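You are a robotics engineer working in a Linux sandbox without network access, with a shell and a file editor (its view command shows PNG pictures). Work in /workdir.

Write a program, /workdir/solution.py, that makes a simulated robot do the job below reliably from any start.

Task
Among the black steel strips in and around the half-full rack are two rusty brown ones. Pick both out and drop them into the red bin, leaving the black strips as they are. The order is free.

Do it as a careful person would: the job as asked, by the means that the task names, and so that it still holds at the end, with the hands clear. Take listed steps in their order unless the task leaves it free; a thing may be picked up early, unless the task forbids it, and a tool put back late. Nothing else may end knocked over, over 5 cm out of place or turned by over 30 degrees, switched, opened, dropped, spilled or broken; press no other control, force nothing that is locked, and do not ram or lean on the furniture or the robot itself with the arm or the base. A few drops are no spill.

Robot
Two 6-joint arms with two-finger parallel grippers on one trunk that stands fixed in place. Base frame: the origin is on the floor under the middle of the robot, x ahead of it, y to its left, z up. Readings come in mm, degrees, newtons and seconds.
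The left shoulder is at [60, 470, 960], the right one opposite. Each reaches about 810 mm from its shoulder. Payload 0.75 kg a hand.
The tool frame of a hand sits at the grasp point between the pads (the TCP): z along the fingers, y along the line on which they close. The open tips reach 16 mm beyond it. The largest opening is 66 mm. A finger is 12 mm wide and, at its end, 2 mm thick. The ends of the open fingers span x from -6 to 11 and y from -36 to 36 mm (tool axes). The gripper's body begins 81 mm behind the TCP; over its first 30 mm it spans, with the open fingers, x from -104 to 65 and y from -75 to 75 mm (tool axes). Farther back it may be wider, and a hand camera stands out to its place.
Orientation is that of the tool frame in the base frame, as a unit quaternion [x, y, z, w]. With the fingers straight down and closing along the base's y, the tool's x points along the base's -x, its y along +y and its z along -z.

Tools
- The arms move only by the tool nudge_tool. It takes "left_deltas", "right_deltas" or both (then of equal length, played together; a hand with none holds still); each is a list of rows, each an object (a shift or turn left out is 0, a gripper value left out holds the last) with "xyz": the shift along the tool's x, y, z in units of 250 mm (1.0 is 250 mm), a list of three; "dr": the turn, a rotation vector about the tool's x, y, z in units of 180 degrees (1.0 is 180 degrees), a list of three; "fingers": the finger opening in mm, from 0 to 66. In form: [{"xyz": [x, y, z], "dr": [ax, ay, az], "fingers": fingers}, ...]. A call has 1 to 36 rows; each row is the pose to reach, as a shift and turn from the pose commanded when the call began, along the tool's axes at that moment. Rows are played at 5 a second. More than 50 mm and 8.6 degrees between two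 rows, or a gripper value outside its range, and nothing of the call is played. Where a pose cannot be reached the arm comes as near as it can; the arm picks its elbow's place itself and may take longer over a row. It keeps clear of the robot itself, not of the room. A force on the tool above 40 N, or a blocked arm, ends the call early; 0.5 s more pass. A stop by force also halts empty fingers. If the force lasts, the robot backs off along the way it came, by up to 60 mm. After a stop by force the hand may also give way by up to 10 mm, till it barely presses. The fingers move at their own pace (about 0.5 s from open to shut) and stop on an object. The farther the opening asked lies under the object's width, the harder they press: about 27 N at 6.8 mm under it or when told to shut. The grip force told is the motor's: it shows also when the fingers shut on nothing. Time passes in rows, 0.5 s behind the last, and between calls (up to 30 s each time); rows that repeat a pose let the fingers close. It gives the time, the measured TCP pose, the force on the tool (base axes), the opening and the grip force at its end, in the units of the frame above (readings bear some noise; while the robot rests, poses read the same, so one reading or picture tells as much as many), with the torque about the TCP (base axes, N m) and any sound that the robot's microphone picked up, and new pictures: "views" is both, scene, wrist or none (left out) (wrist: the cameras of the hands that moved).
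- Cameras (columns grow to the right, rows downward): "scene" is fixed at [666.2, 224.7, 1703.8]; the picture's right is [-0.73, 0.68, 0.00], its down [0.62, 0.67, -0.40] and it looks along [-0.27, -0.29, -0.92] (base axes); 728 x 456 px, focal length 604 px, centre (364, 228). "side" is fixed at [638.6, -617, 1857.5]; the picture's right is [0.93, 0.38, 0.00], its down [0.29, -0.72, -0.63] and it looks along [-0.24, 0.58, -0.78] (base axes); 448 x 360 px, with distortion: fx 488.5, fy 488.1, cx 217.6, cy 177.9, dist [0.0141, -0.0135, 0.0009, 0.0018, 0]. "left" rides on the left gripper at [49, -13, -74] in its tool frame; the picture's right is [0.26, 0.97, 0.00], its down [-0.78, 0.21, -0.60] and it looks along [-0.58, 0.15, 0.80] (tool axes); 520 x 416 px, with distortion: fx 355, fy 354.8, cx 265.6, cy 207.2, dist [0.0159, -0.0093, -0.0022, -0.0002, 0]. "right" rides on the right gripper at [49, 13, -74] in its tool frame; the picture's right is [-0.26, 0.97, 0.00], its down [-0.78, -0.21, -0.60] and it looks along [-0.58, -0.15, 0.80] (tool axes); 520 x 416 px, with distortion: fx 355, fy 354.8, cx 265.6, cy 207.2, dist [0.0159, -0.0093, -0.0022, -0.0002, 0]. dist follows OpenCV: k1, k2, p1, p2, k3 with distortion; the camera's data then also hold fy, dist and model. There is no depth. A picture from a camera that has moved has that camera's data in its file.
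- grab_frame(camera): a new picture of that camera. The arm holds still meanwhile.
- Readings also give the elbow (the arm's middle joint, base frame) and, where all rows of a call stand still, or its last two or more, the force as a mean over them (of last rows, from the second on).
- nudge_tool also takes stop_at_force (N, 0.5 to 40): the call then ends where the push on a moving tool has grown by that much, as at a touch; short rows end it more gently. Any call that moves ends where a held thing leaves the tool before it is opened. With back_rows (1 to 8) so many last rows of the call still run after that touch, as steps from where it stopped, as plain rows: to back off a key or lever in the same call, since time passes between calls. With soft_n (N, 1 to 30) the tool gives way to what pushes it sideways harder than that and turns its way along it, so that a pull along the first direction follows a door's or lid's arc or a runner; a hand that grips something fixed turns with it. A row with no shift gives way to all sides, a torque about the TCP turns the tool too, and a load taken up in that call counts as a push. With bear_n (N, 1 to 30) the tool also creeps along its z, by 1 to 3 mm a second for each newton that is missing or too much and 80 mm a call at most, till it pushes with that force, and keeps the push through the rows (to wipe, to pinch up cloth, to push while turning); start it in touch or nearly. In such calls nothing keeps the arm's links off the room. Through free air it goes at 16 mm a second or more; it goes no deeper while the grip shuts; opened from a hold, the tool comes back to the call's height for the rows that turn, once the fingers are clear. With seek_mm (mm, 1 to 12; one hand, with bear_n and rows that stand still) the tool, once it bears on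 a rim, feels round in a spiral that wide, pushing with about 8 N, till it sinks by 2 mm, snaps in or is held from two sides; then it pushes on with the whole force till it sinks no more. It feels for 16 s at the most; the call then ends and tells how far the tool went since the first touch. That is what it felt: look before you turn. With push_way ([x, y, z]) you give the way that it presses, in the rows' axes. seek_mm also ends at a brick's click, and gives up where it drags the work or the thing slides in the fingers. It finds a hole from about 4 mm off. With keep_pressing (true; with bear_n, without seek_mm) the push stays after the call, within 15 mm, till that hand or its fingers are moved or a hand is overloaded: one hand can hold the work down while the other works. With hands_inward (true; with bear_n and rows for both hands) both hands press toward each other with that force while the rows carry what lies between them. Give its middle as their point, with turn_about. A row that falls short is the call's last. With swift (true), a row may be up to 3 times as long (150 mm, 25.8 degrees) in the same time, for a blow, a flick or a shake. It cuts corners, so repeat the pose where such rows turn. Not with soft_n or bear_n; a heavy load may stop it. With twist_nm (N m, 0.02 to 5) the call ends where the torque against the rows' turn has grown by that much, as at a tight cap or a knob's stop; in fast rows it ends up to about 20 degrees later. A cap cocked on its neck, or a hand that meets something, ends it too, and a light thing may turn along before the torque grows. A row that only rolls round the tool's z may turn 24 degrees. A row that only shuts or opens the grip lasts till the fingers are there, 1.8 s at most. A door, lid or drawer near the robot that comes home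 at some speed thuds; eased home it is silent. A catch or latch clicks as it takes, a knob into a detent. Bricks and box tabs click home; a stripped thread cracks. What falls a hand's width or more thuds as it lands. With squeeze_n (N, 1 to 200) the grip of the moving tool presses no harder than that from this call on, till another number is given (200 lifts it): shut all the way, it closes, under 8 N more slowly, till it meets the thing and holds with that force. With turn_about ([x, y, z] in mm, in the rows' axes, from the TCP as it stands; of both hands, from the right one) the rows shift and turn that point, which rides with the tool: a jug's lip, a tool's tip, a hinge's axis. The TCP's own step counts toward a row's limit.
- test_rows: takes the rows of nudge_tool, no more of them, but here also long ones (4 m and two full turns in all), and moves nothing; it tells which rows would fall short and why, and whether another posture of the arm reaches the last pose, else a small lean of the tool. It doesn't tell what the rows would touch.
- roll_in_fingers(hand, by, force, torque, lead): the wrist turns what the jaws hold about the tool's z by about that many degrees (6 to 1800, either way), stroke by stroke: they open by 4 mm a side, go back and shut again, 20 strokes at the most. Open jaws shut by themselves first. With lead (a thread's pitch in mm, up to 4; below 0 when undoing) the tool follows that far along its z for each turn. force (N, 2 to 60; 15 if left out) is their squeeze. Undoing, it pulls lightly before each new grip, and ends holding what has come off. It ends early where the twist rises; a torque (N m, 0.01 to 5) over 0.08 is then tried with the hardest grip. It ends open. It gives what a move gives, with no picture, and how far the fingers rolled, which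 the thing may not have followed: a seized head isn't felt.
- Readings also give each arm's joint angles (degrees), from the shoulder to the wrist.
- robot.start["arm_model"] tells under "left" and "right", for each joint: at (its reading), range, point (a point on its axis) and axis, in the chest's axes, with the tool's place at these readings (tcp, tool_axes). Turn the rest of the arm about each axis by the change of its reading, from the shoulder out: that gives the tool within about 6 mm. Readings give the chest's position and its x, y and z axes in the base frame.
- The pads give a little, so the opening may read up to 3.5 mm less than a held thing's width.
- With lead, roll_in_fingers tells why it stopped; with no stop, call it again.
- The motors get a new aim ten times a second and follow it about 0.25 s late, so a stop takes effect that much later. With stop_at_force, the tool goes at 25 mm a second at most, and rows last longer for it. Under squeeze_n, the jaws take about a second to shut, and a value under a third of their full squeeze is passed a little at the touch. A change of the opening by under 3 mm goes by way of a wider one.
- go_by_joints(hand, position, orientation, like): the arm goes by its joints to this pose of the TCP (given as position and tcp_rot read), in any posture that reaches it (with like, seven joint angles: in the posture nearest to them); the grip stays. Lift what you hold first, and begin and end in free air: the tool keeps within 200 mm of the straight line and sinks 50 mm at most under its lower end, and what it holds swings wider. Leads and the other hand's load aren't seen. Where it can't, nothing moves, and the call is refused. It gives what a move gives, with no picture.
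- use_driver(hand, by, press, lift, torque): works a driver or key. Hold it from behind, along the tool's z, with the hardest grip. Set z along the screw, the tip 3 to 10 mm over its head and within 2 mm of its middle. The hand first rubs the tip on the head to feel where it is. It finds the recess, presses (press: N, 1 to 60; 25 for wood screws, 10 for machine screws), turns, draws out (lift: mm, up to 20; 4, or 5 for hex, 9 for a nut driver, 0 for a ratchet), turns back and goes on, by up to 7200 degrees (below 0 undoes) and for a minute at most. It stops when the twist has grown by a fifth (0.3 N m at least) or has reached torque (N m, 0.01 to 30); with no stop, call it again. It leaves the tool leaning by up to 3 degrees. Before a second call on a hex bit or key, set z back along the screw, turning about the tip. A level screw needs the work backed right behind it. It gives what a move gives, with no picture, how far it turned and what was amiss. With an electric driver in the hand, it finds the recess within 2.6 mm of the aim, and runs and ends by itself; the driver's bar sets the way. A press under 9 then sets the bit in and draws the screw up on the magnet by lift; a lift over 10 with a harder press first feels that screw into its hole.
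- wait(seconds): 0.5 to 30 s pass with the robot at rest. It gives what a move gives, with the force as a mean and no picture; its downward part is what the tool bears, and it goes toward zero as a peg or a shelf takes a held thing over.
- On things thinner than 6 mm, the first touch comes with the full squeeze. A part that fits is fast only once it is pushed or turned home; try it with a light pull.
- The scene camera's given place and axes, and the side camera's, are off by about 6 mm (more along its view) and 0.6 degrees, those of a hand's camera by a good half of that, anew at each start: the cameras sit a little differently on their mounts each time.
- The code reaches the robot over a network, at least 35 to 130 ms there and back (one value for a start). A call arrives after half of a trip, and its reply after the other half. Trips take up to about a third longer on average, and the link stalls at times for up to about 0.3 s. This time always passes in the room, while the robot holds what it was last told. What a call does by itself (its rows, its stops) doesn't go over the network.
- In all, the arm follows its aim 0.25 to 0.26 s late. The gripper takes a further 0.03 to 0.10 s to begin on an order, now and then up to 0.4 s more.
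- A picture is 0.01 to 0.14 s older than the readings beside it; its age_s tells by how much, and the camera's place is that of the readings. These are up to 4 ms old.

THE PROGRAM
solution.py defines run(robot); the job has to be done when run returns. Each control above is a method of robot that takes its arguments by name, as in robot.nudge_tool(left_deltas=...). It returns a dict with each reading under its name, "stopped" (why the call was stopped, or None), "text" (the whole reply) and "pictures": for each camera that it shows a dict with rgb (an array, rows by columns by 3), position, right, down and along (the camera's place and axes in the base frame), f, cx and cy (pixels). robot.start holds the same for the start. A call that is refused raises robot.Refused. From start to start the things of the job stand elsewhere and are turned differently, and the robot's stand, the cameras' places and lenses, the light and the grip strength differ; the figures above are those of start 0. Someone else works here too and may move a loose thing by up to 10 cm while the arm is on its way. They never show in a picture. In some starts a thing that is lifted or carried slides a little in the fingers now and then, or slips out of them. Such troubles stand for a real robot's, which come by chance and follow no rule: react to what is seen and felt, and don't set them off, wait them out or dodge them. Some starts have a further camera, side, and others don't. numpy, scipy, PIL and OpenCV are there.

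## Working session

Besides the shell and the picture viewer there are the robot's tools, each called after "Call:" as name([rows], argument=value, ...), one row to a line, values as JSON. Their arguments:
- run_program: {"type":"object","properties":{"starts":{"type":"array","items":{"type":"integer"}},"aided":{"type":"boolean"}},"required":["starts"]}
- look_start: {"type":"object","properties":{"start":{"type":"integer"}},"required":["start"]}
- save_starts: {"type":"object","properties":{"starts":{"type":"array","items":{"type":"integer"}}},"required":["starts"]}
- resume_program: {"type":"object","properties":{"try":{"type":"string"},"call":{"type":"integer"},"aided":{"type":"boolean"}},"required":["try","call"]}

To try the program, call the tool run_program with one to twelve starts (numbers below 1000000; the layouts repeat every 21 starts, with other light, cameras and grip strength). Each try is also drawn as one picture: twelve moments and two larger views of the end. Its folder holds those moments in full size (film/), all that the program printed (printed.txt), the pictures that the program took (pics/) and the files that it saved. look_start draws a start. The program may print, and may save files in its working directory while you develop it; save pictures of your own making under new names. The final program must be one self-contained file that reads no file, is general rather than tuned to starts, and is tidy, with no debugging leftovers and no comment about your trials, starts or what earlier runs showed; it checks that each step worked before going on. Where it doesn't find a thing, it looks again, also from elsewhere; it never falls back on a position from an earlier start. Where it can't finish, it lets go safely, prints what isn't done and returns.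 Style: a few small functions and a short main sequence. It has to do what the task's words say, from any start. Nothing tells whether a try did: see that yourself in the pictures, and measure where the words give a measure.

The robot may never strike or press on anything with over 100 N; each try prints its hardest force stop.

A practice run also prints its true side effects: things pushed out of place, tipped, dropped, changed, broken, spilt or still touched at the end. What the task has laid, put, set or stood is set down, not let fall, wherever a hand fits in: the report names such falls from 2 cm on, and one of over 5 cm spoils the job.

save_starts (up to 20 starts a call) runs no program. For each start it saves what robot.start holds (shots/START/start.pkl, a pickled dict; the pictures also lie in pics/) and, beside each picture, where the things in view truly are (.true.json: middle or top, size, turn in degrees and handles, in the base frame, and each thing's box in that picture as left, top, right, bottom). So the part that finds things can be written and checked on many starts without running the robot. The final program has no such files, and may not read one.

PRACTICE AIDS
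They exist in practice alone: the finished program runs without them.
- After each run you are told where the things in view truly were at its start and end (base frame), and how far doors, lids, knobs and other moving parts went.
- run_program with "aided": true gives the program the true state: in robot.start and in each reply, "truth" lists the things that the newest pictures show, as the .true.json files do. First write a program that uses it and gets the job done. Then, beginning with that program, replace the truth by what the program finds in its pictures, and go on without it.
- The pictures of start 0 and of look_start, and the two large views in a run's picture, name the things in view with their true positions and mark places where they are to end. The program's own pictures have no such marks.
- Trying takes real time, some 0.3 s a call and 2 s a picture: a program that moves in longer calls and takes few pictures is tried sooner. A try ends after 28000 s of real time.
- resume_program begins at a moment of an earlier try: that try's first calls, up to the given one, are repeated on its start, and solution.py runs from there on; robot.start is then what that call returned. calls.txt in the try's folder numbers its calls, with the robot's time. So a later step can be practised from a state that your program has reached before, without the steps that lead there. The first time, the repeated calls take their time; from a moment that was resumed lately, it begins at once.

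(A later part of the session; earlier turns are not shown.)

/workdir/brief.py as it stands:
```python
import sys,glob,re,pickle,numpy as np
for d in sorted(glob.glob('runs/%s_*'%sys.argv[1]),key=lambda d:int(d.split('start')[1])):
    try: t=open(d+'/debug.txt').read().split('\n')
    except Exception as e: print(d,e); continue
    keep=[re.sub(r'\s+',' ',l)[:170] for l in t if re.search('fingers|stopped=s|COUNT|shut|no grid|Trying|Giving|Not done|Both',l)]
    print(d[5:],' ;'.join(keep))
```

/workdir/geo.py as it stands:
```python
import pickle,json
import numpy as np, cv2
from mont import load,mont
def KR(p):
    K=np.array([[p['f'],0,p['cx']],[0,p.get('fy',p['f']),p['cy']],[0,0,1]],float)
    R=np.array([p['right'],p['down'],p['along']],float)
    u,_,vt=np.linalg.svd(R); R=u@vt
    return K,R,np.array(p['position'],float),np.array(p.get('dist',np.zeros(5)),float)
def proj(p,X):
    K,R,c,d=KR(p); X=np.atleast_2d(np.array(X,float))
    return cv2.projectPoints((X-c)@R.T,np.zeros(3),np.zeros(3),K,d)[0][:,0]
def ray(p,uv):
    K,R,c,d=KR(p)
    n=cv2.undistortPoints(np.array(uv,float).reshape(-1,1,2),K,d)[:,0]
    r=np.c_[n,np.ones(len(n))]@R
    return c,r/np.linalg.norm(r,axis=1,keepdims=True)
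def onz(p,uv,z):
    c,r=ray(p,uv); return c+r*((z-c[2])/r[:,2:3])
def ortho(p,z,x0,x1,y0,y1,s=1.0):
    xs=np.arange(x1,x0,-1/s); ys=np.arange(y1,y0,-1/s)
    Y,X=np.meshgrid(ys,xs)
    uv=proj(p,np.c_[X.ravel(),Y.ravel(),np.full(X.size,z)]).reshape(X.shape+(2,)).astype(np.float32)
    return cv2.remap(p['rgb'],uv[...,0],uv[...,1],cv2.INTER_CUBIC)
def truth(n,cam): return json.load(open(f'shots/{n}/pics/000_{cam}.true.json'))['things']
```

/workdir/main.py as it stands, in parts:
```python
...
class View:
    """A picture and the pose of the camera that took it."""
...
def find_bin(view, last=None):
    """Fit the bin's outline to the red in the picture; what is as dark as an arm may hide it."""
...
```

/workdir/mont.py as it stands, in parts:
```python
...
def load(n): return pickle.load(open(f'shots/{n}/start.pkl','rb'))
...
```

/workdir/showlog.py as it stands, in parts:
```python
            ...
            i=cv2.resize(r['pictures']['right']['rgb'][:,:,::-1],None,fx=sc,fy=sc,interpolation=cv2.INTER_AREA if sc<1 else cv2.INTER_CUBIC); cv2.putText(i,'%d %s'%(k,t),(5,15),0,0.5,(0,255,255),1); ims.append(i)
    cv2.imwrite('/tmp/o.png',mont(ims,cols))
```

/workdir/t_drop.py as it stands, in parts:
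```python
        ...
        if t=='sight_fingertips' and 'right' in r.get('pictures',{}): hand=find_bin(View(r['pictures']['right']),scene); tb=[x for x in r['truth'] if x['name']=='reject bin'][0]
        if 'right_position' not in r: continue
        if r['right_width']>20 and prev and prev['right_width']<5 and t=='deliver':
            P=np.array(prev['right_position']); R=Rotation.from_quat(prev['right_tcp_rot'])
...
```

```bash
cd /workdir && python3 brief.py 012; echo; cat runs/012_start25/debug.txt | cut -c1-200; echo; cat runs/012_start26/debug.txt | cut -c1-200; cat runs/012_start26/printed.txt; ls runs/012_start26
```

```text
012_start14 [6] fingers [-4.5 1. 2.6] [-0.2 -0.8 0.2 0.8] ;[20] shut [-1.4 0.7 0.4] 3.1 ;[39] COUNT 1 ;[54] shut [0.2 0.9 1.7] 1.2 ;[73] COUNT 2 ; [74 finish] stopped=stopped in row 1 (right hand): the force on the tool passed its limit at 40 N (the readings are from after the stop); the commanded pose is now the m ;[75] Both rusty strips are in the bin.
012_start16 [5] fingers [ 0.1 -0.5 3.4] [-0.4 -1.6 0.4 1.5] ;[19] shut [0.9 0.4 0.9] 1.1 ;[37] COUNT 1 ;[54] shut [-0.2 -0.1 0.1] 1.1 ;[71] COUNT 2 ;[72] Both rusty strips are in the bin.
012_start17 [6] fingers [-1.8 -2.2 -2.2] [-0. -0.1 0. 0.1] ;[20] shut [-2. 0.5 0.1] 3.3 ;[37] COUNT 1 ;[58] shut [ 0.7 -0.6 1.2] 1.5 ;[75] COUNT 2 ;[76] Both rusty strips are in the bin.
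012_start23 [6] fingers [-0. -0.3 -0.3] [-0.2 -0.7 0.2 0.7] ;[20] shut [-1.2 -0.8 -0.1] 3.2 ;[37] COUNT 1 ;[52] shut [-0.2 0.5 2.3] 1.1 ;[71] COUNT 2 ;[72] Both rusty strips are in the bin.
012_start25 [6] fingers [-3.7 -5.1 2.2] [-0.1 -0.6 0.1 0.5] ;[20] shut [-0.5 -1. -0.8] 3.1 ;[49] Trying again: the hand does not get over the bin. ;[74] Trying again: the hand does not get over the bin. ; [104 move_strips] stopped=stopped in row 1 (right hand): the force on the tool passed its limit at 40 N (the readings are from after the stop); the commanded pose is now ;[107] COUNT 1 ;[126] shut [-0.5 -1.9 0.5] 1.2 ;[159] Trying again: the hand does not get over the bin. ;[184] Trying again: the hand does not get over the bin. ;[209] Trying again: the hand does not get over the bin. ;[234] Trying again: the hand does not get over the bin. ;[259] Trying again: the hand does not get over the bin. ;[267] Not done: 1 of the two rusty strips not seen in the bin.
012_start26 [6] fingers [-2.2 -1.6 2.1] [-0.2 -0.9 0.2 0.8] ;[20] shut [-1.4 3.8 1.3] 1.2 ;[38] COUNT 1 ;[53] shut [-0.7 -0.6 1.5] 1.2 ;[72] COUNT 2 ;[73] Both rusty strips are in the bin.

[6] fingers [-3.7 -5.1  2.2] [-0.1 -0.6  0.1  0.5]
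[9] survey [[308.0, 85.0, 830.0], [313.0, -46.0, 830.0]]
[11] locate [311.9 -47.8 831. ] [  0.1  -2.4 -85.7] [-1.  -0.2  0.1]
[14] locate [311.7 -49.2 830.7] [ -1.1  -0.9 -55.1] [-1.4  0.2  0.2]
[16] locate [311.9 -48.6 830.8] [ -1.9  -0.2 -36.9] [-0.5 -0.1  0.3]
[18] locate [311.9 -49.3 830.8] [  1.8   3.3 -18. ] [-1.3 -0.6  0.1]
[20]   shut [-0.5 -1.  -0.8] 3.1
[21]   lift [-0.1 -0.3  0.2] 3.1
[22]   lift [-0.8 -0.3  1.1] 3.1
[23]   lift [-1.  -1.8  5. ] 0.8
[24]   lift [-0.9 -1.7 18.6] 1.2
[25]   lift [-0.7 -1.9 33.9] 1.2
[26]   lift [ 0.  -0.4 49.2] 1.2
[27]   lift [-0.5 -0.9 65.3] 1.2
[32] bin [534.   7. 905.] [587.  58.] 1.2
[38] bin [568.  41. 905.] [552.  22.] 1.2
[44] bin [539.   9. 905.] [588.  54.] 1.2
[49] bin [569.  37. 905.] [552.  21.] 1.2
[49] Trying again: the hand does not get over the bin.
[57] bin [539.   9. 905.] [589.  56.] 1.2
[62] bin [569.  39. 905.] [552.  21.] 1.2
[68] bin [539.   9. 905.] [589.  56.] 1.2
[74] bin [570.  40. 905.] [552.  21.] 1.2
[74] Trying again: the hand does not get over the bin.
[82] bin [539.   9. 905.] [588.  58.] 1.2
[88] bin [569.  41. 905.] [551.  22.] 1.2
[95] bin [538.   9. 905.] [589.  56.] 1.2
[100] bin [570.  40. 905.] [582.  64.] 1.2
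  [104 move_strips] stopped=stopped in row 1 (right hand): the force on the tool passed its limit at 40 N (the readings are from after the stop); the commanded pose is now the measured one []
[107] COUNT 1
[110] survey [[308.0, 85.0, 830.0]]
[113] locate [307.6  82.1 831.4] [ -0.6  -3.7 -83.6] [-1.4 -0.6  0.3]
[117] locate [307.3  81.4 831.3] [ -1.4  -0.3 -56.9] [-1.4 -0.1  0.1]
[119] locate [307.3  81.8 831.2] [ -2.3  -0.  -44.6] [-1.  -0.1 -0.1]
[121] locate [307.2  81.1 831. ] [  0.7   2.4 -26.9] [-1.2 -0.5 -0. ]
[123] locate [306.9  81.3 831.2] [  1.9   5.  -23.5] [-1.  -0.2 -0.1]
[126]   shut [-0.5 -1.9  0.5] 1.2
[127]   lift [ 0.1 -0.2  0.2] 1.2
[128]   lift [ 0.1 -1.3  0.1] 1.2
[129]   lift [ 0.1 -1.4  0.4] 1.2
[130]   lift [-0.5 -0.9  5.9] 1.2
[131]   lift [-0.5 -1.9 17.6] 1.2
[132]   lift [-0.7 -1.  32.6] 1.2
[133]   lift [ 0.1  0.9 49.7] 1.2
[134]   lift [-0.2  0.3 65.6] 1.2
[140] bin [535.   8. 905.] [589.  56.] 1.2
[147] bin [570.  39. 905.] [552.  22.] 1.2
[153] bin [539.  10. 905.] [588.  56.] 1.2
[159] bin [569.  39. 905.] [552.  22.] 1.2
[159] Trying again: the hand does not get over the bin.
[167] bin [539.   9. 905.] [588.  56.] 1.2
[172] bin [569.  39. 905.] [552.  21.] 1.2
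[179] bin [539.   9. 905.] [587.  55.] 1.2
[184] bin [568.  39. 905.] [552.  21.] 1.2
[184] Trying again: the hand does not get over the bin.
[193] bin [539.   9. 905.] [587.  56.] 1.2
[198] bin [568.  39. 905.] [552.  22.] 1.2
[204] bin [539.   9. 905.] [587.  56.] 1.2
[209] bin [568.  39. 905.] [552.  22.] 1.2
[209] Trying again: the hand does not get over the bin.
[217] bin [539.   9. 905.] [588.  55.] 1.2
[222] bin [569.  39. 905.] [551.  22.] 1.2
[229] bin [538.   9. 905.] [588.  56.] 1.2
[234] bin [569.  39. 905.] [551.  21.] 1.2
[234] Trying again: the hand does not get over the bin.
[242] bin [539.   9. 905.] [586.  59.] 1.2
[247] bin [567.  42. 905.] [552.  22.] 1.2
[254] bin [539.   9. 905.] [588.  55.] 1.2
[259] bin [568.  38. 905.] [553.  21.] 1.2
[259] Trying again: the hand does not get over the bin.
[267] Not done: 1 of the two rusty strips not seen in the bin.

[6] fingers [-2.2 -1.6  2.1] [-0.2 -0.9  0.2  0.8]
[9] survey [[304.0, 84.0, 830.0], [306.0, -50.0, 830.0]]
[11] locate [313.9 -52.5 832. ] [  8.6  -2.8 -84.2] [-1.1 -4.4  0.3]
[14] locate [313.7 -51.5 833.2] [  0.3   0.4 -51.1] [-1.3 -3.7  0.3]
[16] locate [313.9 -51.9 833.3] [ -1.5  -1.3 -36.1] [-1.3 -3.5  0.3]
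[18] locate [314.2 -52.  833.8] [  1.6   2.8 -19.8] [-0.9 -3.8  0.3]
[20]   shut [-1.4  3.8  1.3] 1.2
[21]   lift [0.  0.2 0.1] 1.2
[22]   lift [-0.3 -0.1  0.1] 1.2
[23]   lift [-0.4 -1.2  3.5] 1.2
[24]   lift [-0.7 -0.2  6.8] 1.2
[25]   lift [-1.3  0.2 24. ] 1.2
[26]   lift [-1.5 -0.1 39.3] 1.2
[27]   lift [-0.8  1.1 54.7] 1.2
[32] bin [490. -83. 905.] [506. -67.] 1.2
[38] COUNT 1
[41] survey [[304.0, 84.0, 830.0]]
[44] locate [315.2  78.5 833.8] [ 12.   -7.5 -81.6] [-1.1 -5.   0.3]
[46] locate [314.3  77.6 834.1] [ -2.4  -1.7 -58.4] [-1.7 -4.5  0.4]
[48] locate [314.5  77.7 835.4] [ -1.4  -0.6 -33.8] [-1.7 -4.1  0.3]
[50] locate [314.6  78.1 835.3] [  1.7   5.7 -13.7] [-1.7 -4.3  0.3]
[53]   shut [-0.7 -0.6  1.5] 1.2
[54]   lift [0.1 0.  0.1] 1.2
[55]   lift [-0.6 -0.7  0.2] 1.2
[56]   lift [-1.  -1.4  2.2] 1.2
[57]   lift [-0.9 -0.7  5.8] 1.2
[58]   lift [-0.6 -0.4 19.3] 1.2
[59]   lift [-0.6  0.  35.3] 1.2
[60]   lift [ 0.1  0.3 51.8] 1.2
[61]   lift [-0.2 -1.1 67.4] 1.2
[67] bin [518. -32. 905.] [534. -18.] 1.2
[72] COUNT 2
[73] Both rusty strips are in the bin.
calls.txt
debug.txt
film
film.png
log.pkl
pics
printed.txt
solution.py
```

View /workdir/runs/012_start25/film.png

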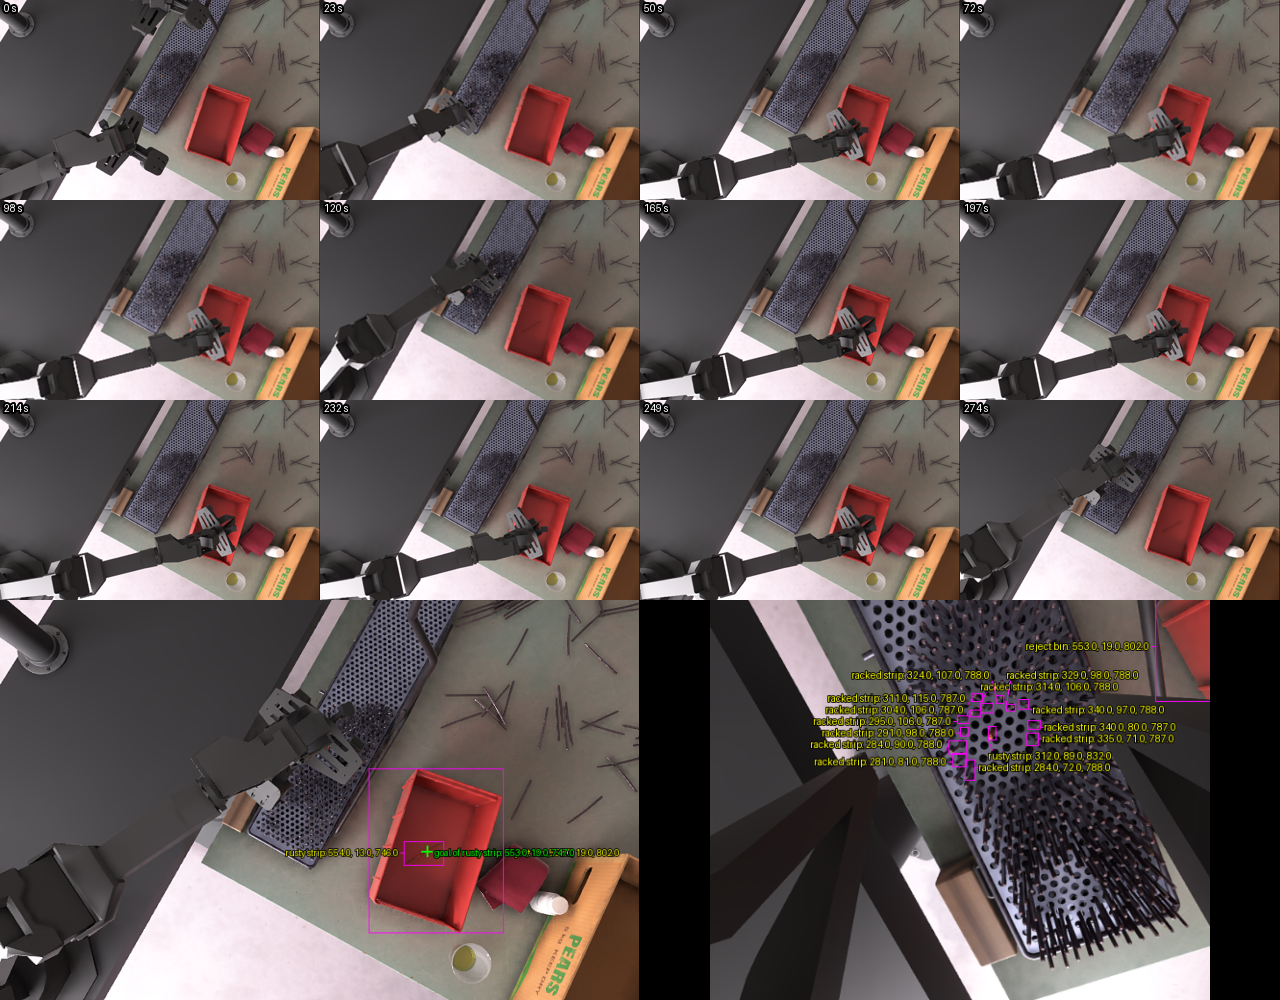

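View /workdir/runs/012_start26/film.png

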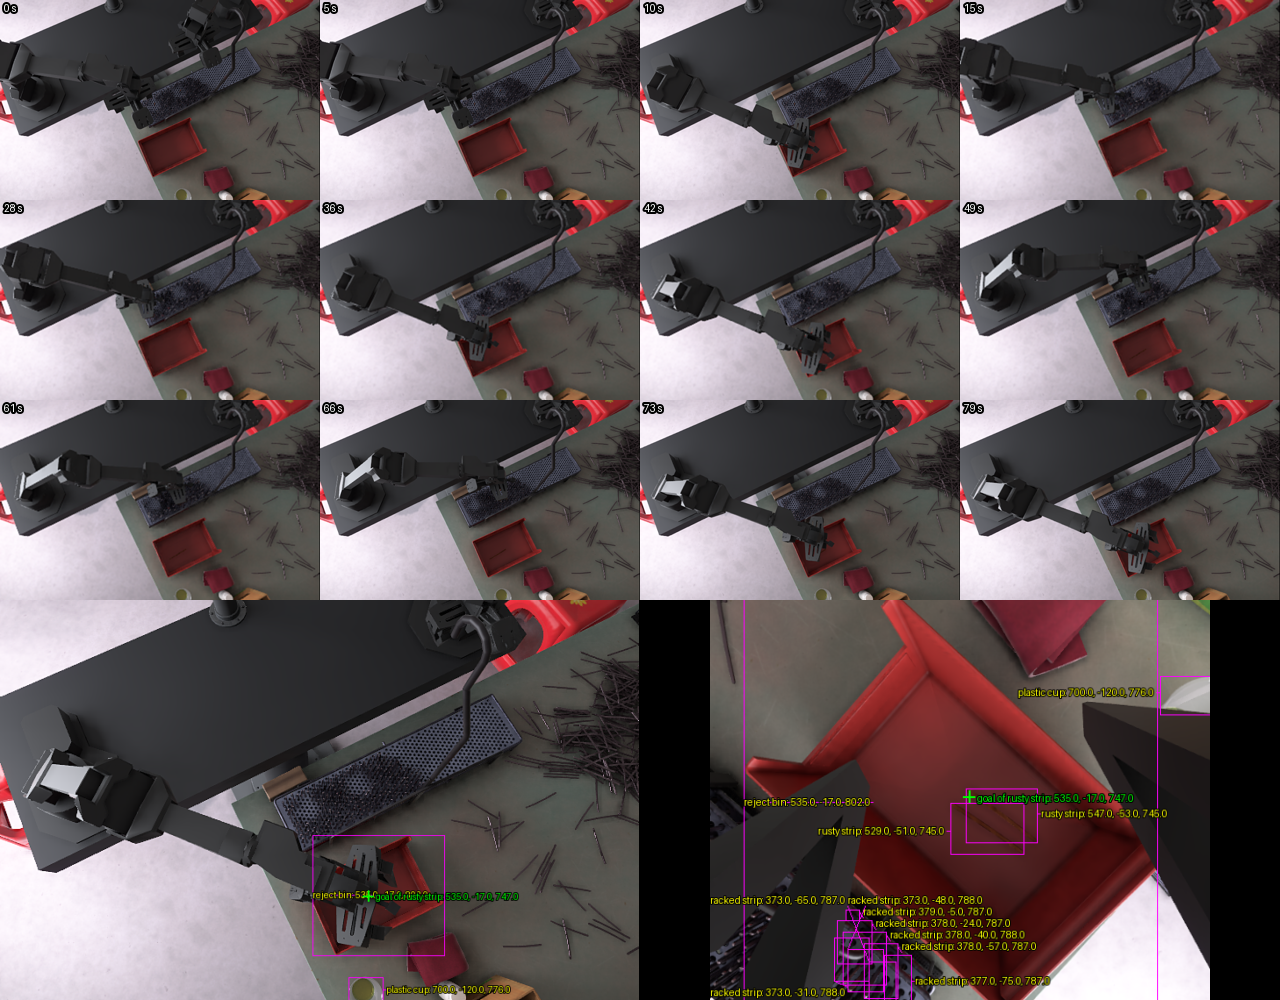

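```bash
cd /workdir && cat showlog.py; cat runs/012_start26/calls.txt | cut -c1-150 | sed -n 25,75p; cat > t_26.py <<'E'
import pickle,numpy as np,cv2,sys
from main import *
L=pickle.load(open('runs/012_start26/log.pkl','rb'))
ims=[]
for i,(tag,r) in enumerate(L):
    if 'right_position' in r and 27<=i<=70:
        print(i,tag,round(r['time'],1),np.round(r['right_position']),np.round(r['right_ft_force'],1),r['right_width'])
    p=r.get('pictures',{})
    if 'scene' in p:
        b=find_bin(View(p['scene']))
        print(i,tag,'scene',None if b is None else (np.round(b.middle),round(b.yaw)))
        im=p['scene']['rgb'].copy(); cv2.putText(im,str(i),(10,30),0,1,(255,255,0),2); ims.append(im)
while len(ims)%3: ims.append(ims[0]*0)
cv2.imwrite('/tmp/o.png',np.vstack([np.hstack(ims[k:k+3]) for k in range(0,len(ims),3)])[...,::-1])
E
python3 t_26.py
```

```text
import sys,pickle
from geo import *
def getlog(d): return pickle.load(open(d+'/log.pkl','rb'))
if __name__=='__main__':
    L=getlog(sys.argv[1]); cols=int(sys.argv[2]); sc=float(sys.argv[3]); tags=sys.argv[4:]
    ims=[]
    for k,(t,r) in enumerate(L):
        if 'right' in r.get('pictures',{}) and (not tags or any(t.startswith(a) for a in tags) or str(k) in tags):
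            i=cv2.resize(r['pictures']['right']['rgb'][:,:,::-1],None,fx=sc,fy=sc,interpolation=cv2.INTER_AREA if sc<1 else cv2.INTER_CUBIC); cv2.putText(i,'%d %s'%(k,t),(5,15),0,0.5,(0,255,255),1); ims.append(i)
    cv2.imwrite('/tmp/o.png',mont(ims,cols))
25 28.1 s nudge_tool
26 29.3 s nudge_tool
27 30.5 s nudge_tool
28 30.5 s grab_frame
29 32.5 s nudge_tool
30 34.7 s nudge_tool
31 36.0 s nudge_tool
32 36.1 s grab_frame
33 38.4 s nudge_tool
34 39.7 s nudge_tool
35 40.7 s nudge_tool
36 41.9 s nudge_tool
37 42.9 s nudge_tool
38 43.0 s grab_frame
39 43.3 s grab_frame
40 46.1 s nudge_tool
41 46.1 s grab_frame
42 47.7 s nudge_tool
43 48.7 s nudge_tool
44 48.8 s grab_frame
45 50.2 s nudge_tool
46 50.3 s grab_frame
47 52.0 s nudge_tool
48 52.1 s grab_frame
49 53.6 s nudge_tool
50 53.7 s grab_frame
51 55.4 s nudge_tool
52 56.4 s nudge_tool
53 58.1 s nudge_tool
54 58.9 s nudge_tool
55 59.6 s nudge_tool
56 60.4 s nudge_tool
57 61.2 s nudge_tool
58 62.3 s nudge_tool
59 63.5 s nudge_tool
60 64.7 s nudge_tool
61 65.8 s nudge_tool
62 65.9 s grab_frame
63 67.9 s nudge_tool
64 70.5 s nudge_tool
65 71.4 s nudge_tool
66 72.6 s nudge_tool
67 72.7 s grab_frame
68 75.0 s nudge_tool
69 76.3 s nudge_tool
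70 77.1 s nudge_tool
71 78.0 s nudge_tool
72 78.1 s grab_frame
73 79.2 s nudge_tool
0 start scene (array([506., -68.]), -3)
1 grab_frame scene (array([506., -68.]), -3)
4 sight_fingertips scene (array([506., -68.]), -3)
7 move_strips scene (array([506., -68.]), -3)
27 draw_out 30.5 [313. -59. 881.] [ 0.2 -0.1 -9.6] 1.2
28 deliver scene (array([506., -68.]), -3)
29 deliver 32.5 [315. -59. 976.] [ 1.1  0.2 -9.4] 1.2
30 deliver 34.7 [488. -83. 996.] [-17.1 -13.7  -6.2] 1.2
31 deliver 36.0 [491. -82. 912.] [1.  1.3 4.9] 1.2
32 deliver scene (array([506., -67.]), -3)
33 deliver 38.4 [491. -82. 909.] [-6.5 -5.5  1. ] 30.1
34 move_strips 39.7 [490. -83. 946.] [ 0.8  1.6 -8.9] 30.1
35 move_strips 40.7 [491. -82. 975.] [ 6.4  5.8 -3.8] 30.1
36 move_strips 41.9 [ 551.  -55. 1003.] [-22.  -17.6  -7.2] 66.0
37 move_strips 42.9 [552. -54. 980.] [0.9 0.7 6.2] 66.0
39 move_strips scene (array([534., -18.]), -3)
40 survey 46.1 [347.  -7. 953.] [12.  18.3 -0.3] 66.0
42 hover 47.7 [302.  83. 935.] [-10.8 -22.8  -5.1] 66.0
43 hover 48.7 [303.  85. 916.] [-12.  -24.8  -4.5] 66.0
45 hover 50.2 [316.  79. 894.] [-1.6 -4.3  3.9] 66.0
47 hover 52.0 [316.  78. 869.] [2.  2.8 4.9] 13.8
49 hover 53.6 [313.  72. 849.] [1.8 3.6 3.4] 13.8
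51 pick 55.4 [314.  74. 834.] [-2.3 -4.4  5.3] 13.8
52 pick 56.4 [314.  74. 828.] [3.2 6.1 3.9] 13.8
53 pick 58.1 [314.  74. 828.] [1.8 2.5 7. ] 1.2
54 draw_out 58.9 [314.  74. 828.] [ 9.3 16.4 -2.4] 1.2
55 draw_out 59.6 [314.  74. 828.] [ 4.6  7.4 -6.6] 1.2
56 draw_out 60.4 [313.  73. 830.] [ 0.6 -1.3 -8.9] 1.2
57 draw_out 61.2 [314.  74. 834.] [ 6.2 12.2 -6.8] 1.2
58 draw_out 62.3 [314.  74. 847.] [ 0.9  2.1 -9.3] 1.2
59 draw_out 63.5 [314.  74. 863.] [ 0.6  1.7 -8.6] 1.2
60 draw_out 64.7 [314.  75. 880.] [ 0.4  0.8 -8.7] 1.2
61 draw_out 65.8 [314.  73. 895.] [ 0.3  0.4 -8.8] 1.2
62 deliver scene (array([534., -18.]), -3)
63 deliver 67.9 [316.  74. 977.] [ 1.6  0.6 -8.1] 1.2
64 deliver 70.5 [ 515.  -32. 1001.] [-22.5 -19.8  -8. ] 1.2
65 deliver 71.4 [518. -32. 975.] [-22.6 -21.2  -7.7] 1.2
66 deliver 72.6 [519. -33. 909.] [2.2 0.9 5.4] 1.2
67 deliver scene (array([534., -18.]), -3)
68 deliver 75.0 [519. -33. 905.] [3.4 3.2 5.1] 30.1
69 move_strips 76.3 [518. -33. 955.] [-6.8 -5.6 -7.9] 30.1
70 move_strips 77.1 [520. -34. 965.] [ 2.1  2.  -7.3] 30.1
```

```bash
cd /workdir && cat > t_26.py <<'E'
import pickle,numpy as np,cv2,sys
from main import *
L=pickle.load(open('runs/012_start26/log.pkl','rb'))
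ims=[]
for i in (28,32,38,39):
    p=L[i][1]['pictures']; k=list(p)[0]
    im=cv2.resize(p[k]['rgb'],(int(p[k]['rgb'].shape[1]*456/p[k]['rgb'].shape[0]),456)); 
    im=np.pad(im,((0,0),(0,728-im.shape[1]),(0,0)))
    cv2.putText(im,str(i),(10,30),0,1,(255,255,0),2); ims.append(im)
cv2.imwrite('/tmp/o.png',np.vstack([np.hstack(ims[k:k+2]) for k in range(0,len(ims),2)])[...,::-1])
for i in range(31,41): print(i,L[i][1]['text'][:400].replace('\n',' | ')); print()
E
python3 t_26.py; ls runs/012_start26/film; ls runs | grep start13; cat runs/*start13/debug.txt | grep -i bin
```

```text
31 time: 36.0 | left_position: [177.7, 345.0, 1001.7] | left_tcp_rot: [-0.003, 1.0, 0.018, -0.013] | left_ft_force: [2.7, -2.4, -1.5] | left_ft_torque: [-0.07, 0.01, 0.03] | left_width: 66.0 | left_finger_force: 0.0 | left_joint angles: [47.0, -33.7, 0.0, 131.6, -0.3, 84.6, 47.2] | left_elbow: [-19.9, 555.0, 1243.0] | right_position: [491.3, -82.5, 911.8] | right_tcp_rot: [0.879, 0.443, 0.159, -0.081] | right_ft_force: [1

32 taken

33 time: 38.4 | left_position: [177.7, 345.1, 1001.7] | left_tcp_rot: [-0.003, 1.0, 0.018, -0.013] | left_ft_force: [2.4, -1.6, -0.7] | left_mean force: [2.3, -2.83, -0.52] | left_ft_torque: [-0.09, 0.0, 0.01] | left_width: 66.0 | left_finger_force: 0.1 | left_joint angles: [47.0, -33.7, 0.0, 131.6, -0.3, 84.6, 47.2] | left_elbow: [-19.9, 555.0, 1243.0] | right_position: [491.1, -82.5, 908.8] | right_tcp_rot: [0.879, 0.44

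34 time: 39.7 | left_position: [177.7, 345.1, 1001.7] | left_tcp_rot: [-0.003, 1.0, 0.018, -0.013] | left_ft_force: [1.5, -2.0, -0.2] | left_ft_torque: [-0.07, 0.0, 0.03] | left_width: 66.0 | left_finger_force: 0.1 | left_joint angles: [47.0, -33.7, 0.0, 131.6, -0.3, 84.6, 47.2] | left_elbow: [-19.9, 555.0, 1243.0] | right_position: [490.5, -83.4, 946.4] | right_tcp_rot: [0.875, 0.443, 0.171, -0.089] | right_ft_force: [0.

35 time: 40.7 | left_position: [177.7, 345.1, 1001.8] | left_tcp_rot: [-0.002, 1.0, 0.017, -0.012] | left_ft_force: [2.1, -2.6, -0.7] | left_ft_torque: [-0.08, 0.01, 0.04] | left_width: 66.0 | left_finger_force: 0.0 | left_joint angles: [47.0, -33.7, 0.0, 131.6, -0.3, 84.6, 47.2] | left_elbow: [-19.9, 555.0, 1243.0] | right_position: [491.3, -81.9, 975.4] | right_tcp_rot: [0.869, 0.445, 0.191, -0.102] | right_ft_force: [6

36 time: 41.9 | left_position: [177.7, 345.1, 1001.8] | left_tcp_rot: [-0.002, 1.0, 0.017, -0.012] | left_ft_force: [2.7, -2.6, 0.7] | left_ft_torque: [-0.03, -0.02, 0.04] | left_width: 66.0 | left_finger_force: 0.1 | left_joint angles: [47.0, -33.7, 0.0, 131.6, -0.3, 84.6, 47.2] | left_elbow: [-19.9, 555.0, 1243.0] | right_position: [551.2, -54.9, 1003.1] | right_tcp_rot: [0.868, 0.428, 0.23, -0.107] | right_ft_force: [-

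37 time: 42.9 | left_position: [177.7, 345.1, 1001.8] | left_tcp_rot: [-0.002, 1.0, 0.017, -0.012] | left_ft_force: [2.7, -2.2, -0.6] | left_ft_torque: [-0.06, 0.01, 0.03] | left_width: 66.0 | left_finger_force: 0.1 | left_joint angles: [47.0, -33.7, 0.0, 131.6, -0.3, 84.6, 47.2] | left_elbow: [-19.9, 555.0, 1243.0] | right_position: [552.1, -54.4, 979.5] | right_tcp_rot: [0.873, 0.426, 0.215, -0.103] | right_ft_force: [0

38 taken

39 taken

40 time: 46.1 | left_position: [177.6, 345.2, 1001.9] | left_tcp_rot: [-0.002, 1.0, 0.017, -0.012] | left_ft_force: [2.2, -2.5, -0.9] | left_ft_torque: [-0.04, 0.0, 0.01] | left_width: 66.0 | left_finger_force: 0.1 | left_joint angles: [47.0, -33.7, 0.0, 131.6, -0.3, 84.6, 47.2] | left_elbow: [-20.0, 556.0, 1243.1] | right_position: [346.9, -7.0, 952.8] | right_tcp_rot: [0.803, 0.563, 0.158, -0.117] | right_ft_force: [12.

00_0s.png
01_5s.png
02_10s.png
03_15s.png
04_28s.png
05_36s.png
06_42s.png
07_49s.png
08_61s.png
09_66s.png
10_73s.png
11_79s.png
009_start13
[34] bin [520.  36. 975.] [520.  36.]
[69] bin [486.  -4. 975.] [487.  -4.]
```

View /tmp/o.png

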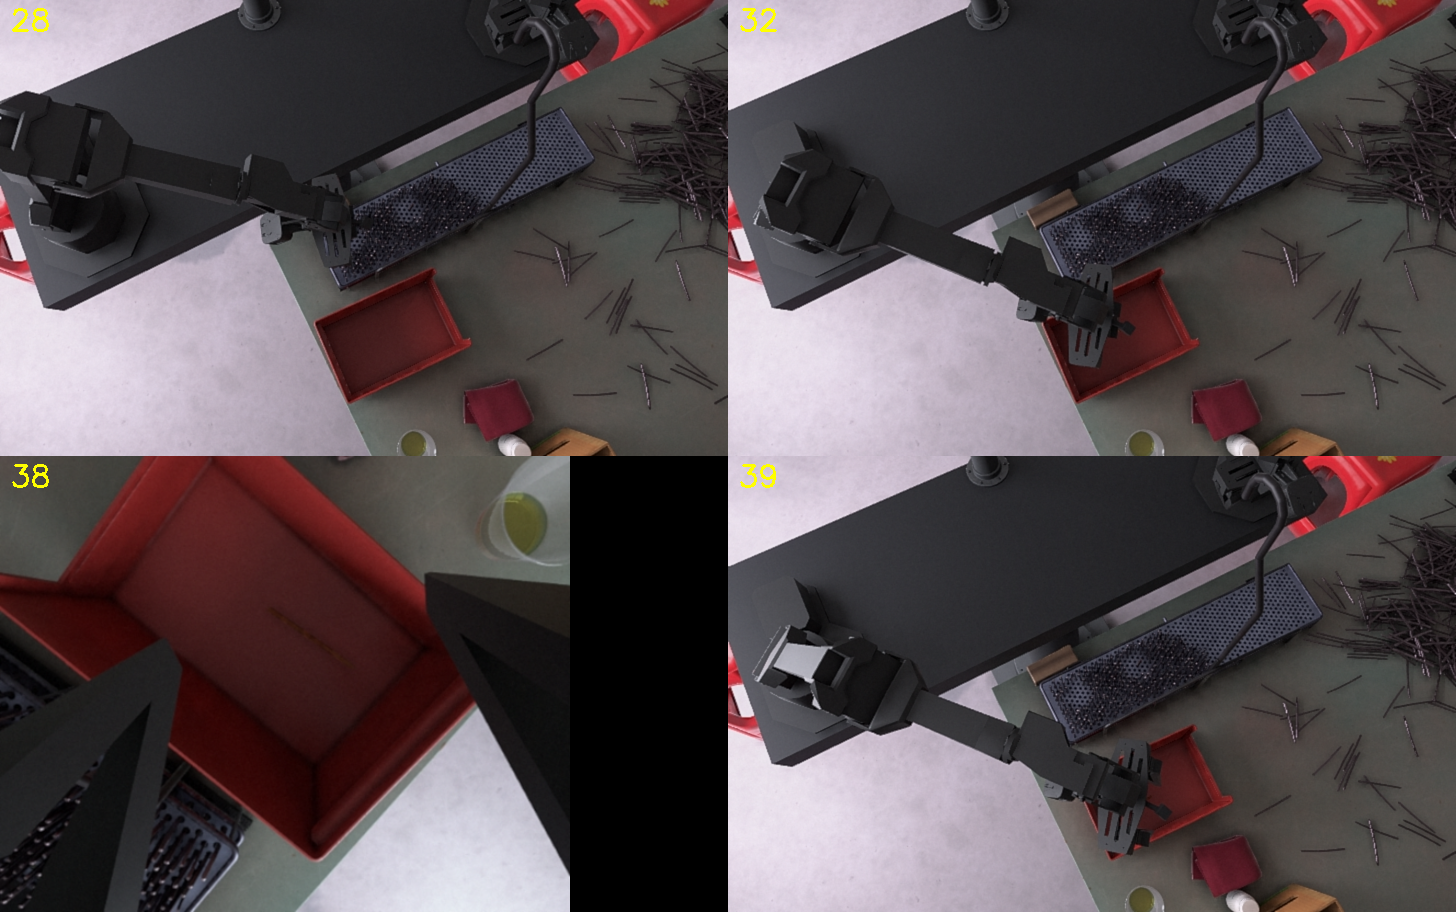

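```bash
cd /workdir && cp solution.py /tmp/sol_dev.py && cat > solution.py <<'E'
def run(robot):
    robot.grab_frame(camera="scene")
E
```

```text
(no output)
```

Call:
resume_program(try="012_start26", call=35)

```text
start 26: the program ran to its end; ended at 41 s after 1 calls; force stops 0; side effects: reject bin was pushed out of place; picture: runs/013_start26/film.png
truly, at the start (base frame, mm): rusty strip middle [310.0, 82.0, 788.0], turned 67.0 degrees; reject bin middle [507.0, -67.0, 802.0], turned 177.0 degrees; rusty strip middle [313.0, -48.0, 788.0], turned 127.0 degrees; racked strip middle [329.0, -93.0, 788.0], turned -54.0 degrees; racked strip middle [338.0, -91.0, 788.0], turned 125.0 degrees; racked strip middle [319.0, -92.0, 788.0], turned 11.0 degrees; racked strip middle [349.0, -92.0, 788.0], turned 13.0 degrees; racked strip middle [307.0, -91.0, 788.0], turned 143.0 degrees; racked strip middle [322.0, -83.0, 788.0], turned -165.0 degrees; racked strip middle [334.0, -83.0, 788.0], turned 16.0 degrees; racked strip middle [358.0, -91.0, 788.0], turned 73.0 degrees; racked strip middle [314.0, -84.0, 788.0], turned -40.0 degrees; racked strip middle [344.0, -83.0, 788.0], turned 8.0 degrees; racked strip middle [354.0, -84.0, 788.0], turned -5.0 degrees; racked strip middle [304.0, -83.0, 788.0], turned -1.0 degrees; racked strip middle [338.0, -76.0, 788.0], turned -117.0 degrees
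truly, at the end (base frame, mm): rusty strip middle [310.0, 82.0, 788.0], turned 66.0 degrees; reject bin middle [535.0, -17.0, 802.0], turned 177.0 degrees; rusty strip middle [547.0, -53.0, 745.0], turned -87.0 degrees; racked strip middle [377.0, -75.0, 787.0], turned 28.0 degrees; racked strip middle [378.0, -93.0, 788.0], turned 105.0 degrees; racked strip middle [378.0, -57.0, 787.0], turned -107.0 degrees; racked strip middle [373.0, -65.0, 787.0], turned -76.0 degrees; racked strip middle [378.0, -40.0, 788.0], turned 153.0 degrees; racked strip middle [372.0, -84.0, 787.0], turned 10.0 degrees; racked strip middle [373.0, -48.0, 788.0], turned 94.0 degrees; racked strip middle [369.0, -74.0, 788.0], turned 70.0 degrees; racked strip middle [369.0, -57.0, 788.0], turned -106.0 degrees; racked strip middle [368.0, -91.0, 788.0], turned 95.0 degrees; racked strip middle [378.0, -24.0, 787.0], turned 53.0 degrees; racked strip middle [373.0, -31.0, 788.0], turned 158.0 degrees; racked strip middle [364.0, -65.0, 788.0], turned 80.0 degrees
```

Call:
resume_program(try="012_start26", call=33)

```text
start 26: the program ran to its end; ended at 39 s after 1 calls; force stops 0; side effects: reject bin was pushed out of place; picture: runs/014_start26/film.png
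truly, at the start (base frame, mm): rusty strip middle [310.0, 82.0, 788.0], turned 67.0 degrees; reject bin middle [507.0, -67.0, 802.0], turned 177.0 degrees; rusty strip middle [313.0, -48.0, 788.0], turned 127.0 degrees; racked strip middle [329.0, -93.0, 788.0], turned -54.0 degrees; racked strip middle [338.0, -91.0, 788.0], turned 125.0 degrees; racked strip middle [319.0, -92.0, 788.0], turned 11.0 degrees; racked strip middle [349.0, -92.0, 788.0], turned 13.0 degrees; racked strip middle [307.0, -91.0, 788.0], turned 143.0 degrees; racked strip middle [322.0, -83.0, 788.0], turned -165.0 degrees; racked strip middle [334.0, -83.0, 788.0], turned 16.0 degrees; racked strip middle [358.0, -91.0, 788.0], turned 73.0 degrees; racked strip middle [314.0, -84.0, 788.0], turned -40.0 degrees; racked strip middle [344.0, -83.0, 788.0], turned 8.0 degrees; racked strip middle [354.0, -84.0, 788.0], turned -5.0 degrees; racked strip middle [304.0, -83.0, 788.0], turned -1.0 degrees; racked strip middle [338.0, -76.0, 788.0], turned -117.0 degrees
truly, at the end (base frame, mm): rusty strip middle [310.0, 82.0, 788.0], turned 66.0 degrees; reject bin middle [535.0, -17.0, 802.0], turned 177.0 degrees; rusty strip middle [547.0, -53.0, 745.0], turned -87.0 degrees; racked strip middle [377.0, -75.0, 787.0], turned 28.0 degrees; racked strip middle [378.0, -93.0, 788.0], turned 105.0 degrees; racked strip middle [378.0, -57.0, 787.0], turned -107.0 degrees; racked strip middle [373.0, -65.0, 787.0], turned -76.0 degrees; racked strip middle [378.0, -40.0, 788.0], turned 153.0 degrees; racked strip middle [372.0, -84.0, 787.0], turned 10.0 degrees; racked strip middle [373.0, -48.0, 788.0], turned 94.0 degrees; racked strip middle [369.0, -74.0, 788.0], turned 70.0 degrees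; racked strip middle [369.0, -57.0, 788.0], turned -106.0 degrees; racked strip middle [368.0, -91.0, 788.0], turned 95.0 degrees; racked strip middle [378.0, -24.0, 787.0], turned 53.0 degrees; racked strip middle [373.0, -31.0, 788.0], turned 158.0 degrees; racked strip middle [364.0, -65.0, 788.0], turned 80.0 degrees
```

```bash
cd /workdir && cat > solution.py <<'E'
import sys
sys.path.insert(0,'/workdir')
E
cat main.py > solution.py; cat >> solution.py <<'E'

def run(robot):
    def where(tag):
        b=find_bin(View(robot.grab_frame(camera="scene")["pictures"]["scene"]))
        print(tag, np.round(b.middle))
    where("resumed")
    for k in range(3):
        r=robot.wait(seconds=2); where("waited %.1f %s"%(r["time"], r["right_position"]))
    r=robot.nudge_tool(right_deltas=[{"xyz":[0,0,0],"fingers":30}]*5)
    print(r["text"][-500:])
    where("opened")
    r=robot.wait(seconds=2); where("waited %.1f"%r["time"])
E
```

```text
(no output)
```

Call:
resume_program(try="012_start26", call=31)

```text
start 26: the program ran to its end; ended at 51 s after 11 calls; force stops 0; side effects: none; picture: runs/015_start26/film.png
truly, at the start (base frame, mm): rusty strip middle [310.0, 82.0, 788.0], turned 67.0 degrees; reject bin middle [507.0, -67.0, 802.0], turned 177.0 degrees; rusty strip middle [313.0, -48.0, 788.0], turned 127.0 degrees; racked strip middle [329.0, -93.0, 788.0], turned -54.0 degrees; racked strip middle [338.0, -91.0, 788.0], turned 125.0 degrees; racked strip middle [319.0, -92.0, 788.0], turned 11.0 degrees; racked strip middle [349.0, -92.0, 788.0], turned 13.0 degrees; racked strip middle [307.0, -91.0, 788.0], turned 143.0 degrees; racked strip middle [322.0, -83.0, 788.0], turned -165.0 degrees; racked strip middle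 [334.0, -83.0, 788.0], turned 16.0 degrees; racked strip middle [358.0, -91.0, 788.0], turned 73.0 degrees; racked strip middle [314.0, -84.0, 788.0], turned -40.0 degrees; racked strip middle [344.0, -83.0, 788.0], turned 8.0 degrees; racked strip middle [354.0, -84.0, 788.0], turned -5.0 degrees; racked strip middle [304.0, -83.0, 788.0], turned -1.0 degrees; racked strip middle [338.0, -76.0, 788.0], turned -117.0 degrees
truly, at the end (base frame, mm): rusty strip middle [310.0, 82.0, 788.0], turned 66.0 degrees; reject bin middle [507.0, -67.0, 802.0], turned 177.0 degrees; rusty strip middle [498.0, -98.0, 745.0], turned -118.0 degrees; racked strip middle [378.0, -93.0, 788.0], turned 105.0 degrees; racked strip middle [377.0, -75.0, 787.0], turned 28.0 degrees; racked strip middle [378.0, -57.0, 787.0], turned -107.0 degrees; racked strip middle [373.0, -65.0, 787.0], turned -76.0 degrees; racked strip middle [372.0, -84.0, 787.0], turned 10.0 degrees; racked strip middle [378.0, -40.0, 788.0], turned 153.0 degrees; racked strip middle [373.0, -48.0, 788.0], turned 94.0 degrees; racked strip middle [369.0, -74.0, 788.0], turned 70.0 degrees; racked strip middle [368.0, -91.0, 788.0], turned 95.0 degrees; racked strip middle [369.0, -57.0, 788.0], turned -106.0 degrees; racked strip middle [378.0, -24.0, 787.0], turned 53.0 degrees; racked strip middle [373.0, -31.0, 788.0], turned 158.0 degrees; racked strip middle [364.0, -65.0, 788.0], turned 80.0 degrees
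resumed [506. -68.]
waited 39.2 [491.1, -82.5, 910.2] [506. -67.]
waited 42.3 [490.9, -82.5, 909.3] [506. -68.]
waited 45.5 [490.7, -82.6, 908.3] [506. -67.]
2.9]
right_position: [491.1, -83.1, 907.9]
right_tcp_rot: [0.878, 0.444, 0.157, -0.078]
right_ft_force: [-9.0, -7.9, 0.9]
right_mean force: [-8.48, -7.6, 0.91]
right_ft_torque: [0.25, -0.21, 0.03]
right_width: 30.1
right_finger_force: 0.0
right_joint angles: [40.4, 35.1, 0.0, 69.5, 5.4, 55.7, 164.5]
right_elbow: [229.2, -327.2, 1171.2]
right joints allow a turn about the tool's z of: [10.0, -340.0]
chest position: [-0.1, 0.0, 959.9]
chest axes: [[1.0, 0.0, 0.0], [0.0, 1.0, 0.0], [0.0, 0.0, 1.0]]
opened [506. -68.]
waited 51.1 [506. -68.]
```

```bash
cd /workdir && cat > /tmp/t13.py <<'E'
import pickle,numpy as np,glob
for d in sorted(glob.glob('runs/0*_start*')):
    try: L=pickle.load(open(d+'/log.pkl','rb'))
    except Exception: continue
    last=None; prev=None
    for i,(tag,r) in enumerate(L):
        tr=r.get('truth')
        if tr:
            things=tr if isinstance(tr,list) else sum(tr.values(),[])
            for t in things:
                if 'bin' in str(t.get('name',t.get('what',''))):
                    m=np.array(t['middle'])
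                    if last is not None and np.linalg.norm(m-last[1])>2: print(d,'moved between',last[0],'and',i,tag,last[1],m,np.linalg.norm(m-last[1]).round(1),t.get('turn'))
                    last=(i,m)
L=pickle.load(open('runs/009_start13/log.pkl','rb'))
print(type(L[0][1]['truth']), str(L[0][1]['truth'])[:400])
for i,(tag,r) in enumerate(L):
    if 28<=i<=70: print(i,tag,r.get('time'),r.get('right_position'),r.get('right_width'),list(r.get('pictures',{})))
E
python3 /tmp/t13.py; cat runs/009_start13/printed.txt; cat runs/012_start26/printed.txt
```

```text
Traceback (most recent call last):
  File "/tmp/t13.py", line 12, in <module>
    m=np.array(t['middle'])
               ~^^^^^^^^^^
KeyError: 'middle'
```

```bash
cd /workdir && python3 - <<'E'
import pickle
L=pickle.load(open('runs/009_start13/log.pkl','rb'))
print(str(L[0][1]['truth'])[:900])
E
```

```text
[{'name': 'rusty strip', 'centre': [310.0, 32.0, 788.0], 'size': [85.0, 4.0, 2.0], 'yaw': 67.0, 'tilt': 90, 'foot_top_z': [745.0, 830.0]}, {'name': 'reject bin', 'centre': [527.0, 32.0, 802.0], 'size': [150.0, 235.0, 125.0], 'yaw': -6.0, 'tilt': 0, 'foot_top_z': [740.0, 865.0], 'handles': [[516.0, -82.0, 805.0]]}, {'name': 'rusty strip', 'centre': [313.0, -98.0, 788.0], 'size': [85.0, 4.0, 2.0], 'yaw': 127.0, 'tilt': 90, 'foot_top_z': [745.0, 830.0]}, {'name': 'racked strip', 'centre': [276.0, 75.0, 788.0], 'size': [85.0, 4.0, 2.0], 'yaw': -27.0, 'tilt': 90, 'foot_top_z': [745.0, 830.0]}, {'name': 'racked strip', 'centre': [280.0, 67.0, 788.0], 'size': [85.0, 4.0, 2.0], 'yaw': 123.0, 'tilt': 90, 'foot_top_z': [745.0, 830.0]}, {'name': 'racked strip', 'centre': [286.0, 74.0, 788.0], 'size': [85.0, 4.0, 2.0], 'yaw': -48.0, 'tilt': 90, 'foot_top_z': [745.0, 830.0]}, {'name': 'racked strip',
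```

```bash
cd /workdir && sed -i "s/t\['middle'\]/t['centre']/; s/t.get('turn')/t.get('yaw')/" /tmp/t13.py && python3 /tmp/t13.py | cut -c1-200
```

```text
runs/009_start13 moved between 35 and 36 deliver [527.  32. 802.] [495. -16. 802.] 57.7 -5.0
<class 'list'> [{'name': 'rusty strip', 'centre': [310.0, 32.0, 788.0], 'size': [85.0, 4.0, 2.0], 'yaw': 67.0, 'tilt': 90, 'foot_top_z': [745.0, 830.0]}, {'name': 'reject bin', 'centre': [527.0, 32.0,
28 draw_out 29.6 [308.5, -91.0, 880.2] 0.0 []
29 pick 31.0 [307.6, -90.2, 974.2] 0.0 []
30 pick 32.2 [295.3, -156.1, 982.7] 0.0 []
31 pick None None None ['right']
32 deliver None None None ['scene']
33 deliver 35.9 [518.5, 33.5, 984.5] 0.0 []
34 deliver None None None ['scene']
35 deliver 37.9 [524.1, 35.8, 911.0] 0.0 []
36 deliver 40.1 [524.4, 35.5, 909.2] 30.1 []
37 nudge_tool 41.3 [523.1, 35.0, 957.3] 30.1 []
38 nudge_tool 42.0 [523.7, 35.6, 965.2] 30.1 []
39 nudge_tool 43.0 [540.2, 18.6, 970.4] 66.1 []
40 grab_frame None None None ['right']
41 grab_frame None None None ['scene']
42 survey 46.3 [334.7, -46.1, 982.3] 66.1 []
43 survey None None None ['right']
44 pick 47.9 [308.5, 37.1, 930.3] 66.1 []
45 pick 48.7 [309.3, 39.3, 915.0] 66.1 []
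46 locate None None None ['right']
47 pick 50.1 [306.9, 40.8, 888.6] 66.1 []
48 locate None None None ['right']
49 pick 52.1 [305.0, 37.5, 864.7] 14.0 []
50 locate None None None ['right']
51 pick 53.7 [305.8, 34.4, 849.6] 14.0 []
52 locate None None None ['right']
53 pick 55.7 [306.1, 33.4, 824.9] 14.0 []
54 pick None None None ['right']
55 pick 57.5 [305.9, 33.7, 824.6] 1.0 []
56 draw_out 58.3 [306.6, 33.9, 824.8] 1.0 []
57 draw_out 59.1 [306.5, 33.4, 824.8] 1.0 []
58 draw_out 59.9 [304.6, 32.7, 825.5] 1.0 []
59 draw_out 60.6 [304.4, 31.2, 827.5] 1.0 []
60 draw_out 61.5 [304.6, 31.6, 830.1] 1.0 []
61 draw_out 62.6 [306.2, 33.6, 846.4] 1.0 []
62 draw_out 63.8 [306.1, 33.5, 862.6] 1.0 []
63 draw_out 65.0 [306.4, 34.2, 880.0] 1.0 []
64 pick 66.3 [304.4, 33.4, 978.2] 1.0 []
65 pick 67.5 [301.7, -31.1, 981.1] 1.0 []
66 pick None None None ['right']
67 deliver None None None ['scene']
68 deliver 70.4 [485.6, -4.7, 989.3] 1.0 []
69 deliver None None None ['scene']
70 deliver 72.5 [490.5, -3.5, 910.2] 1.0 []
```

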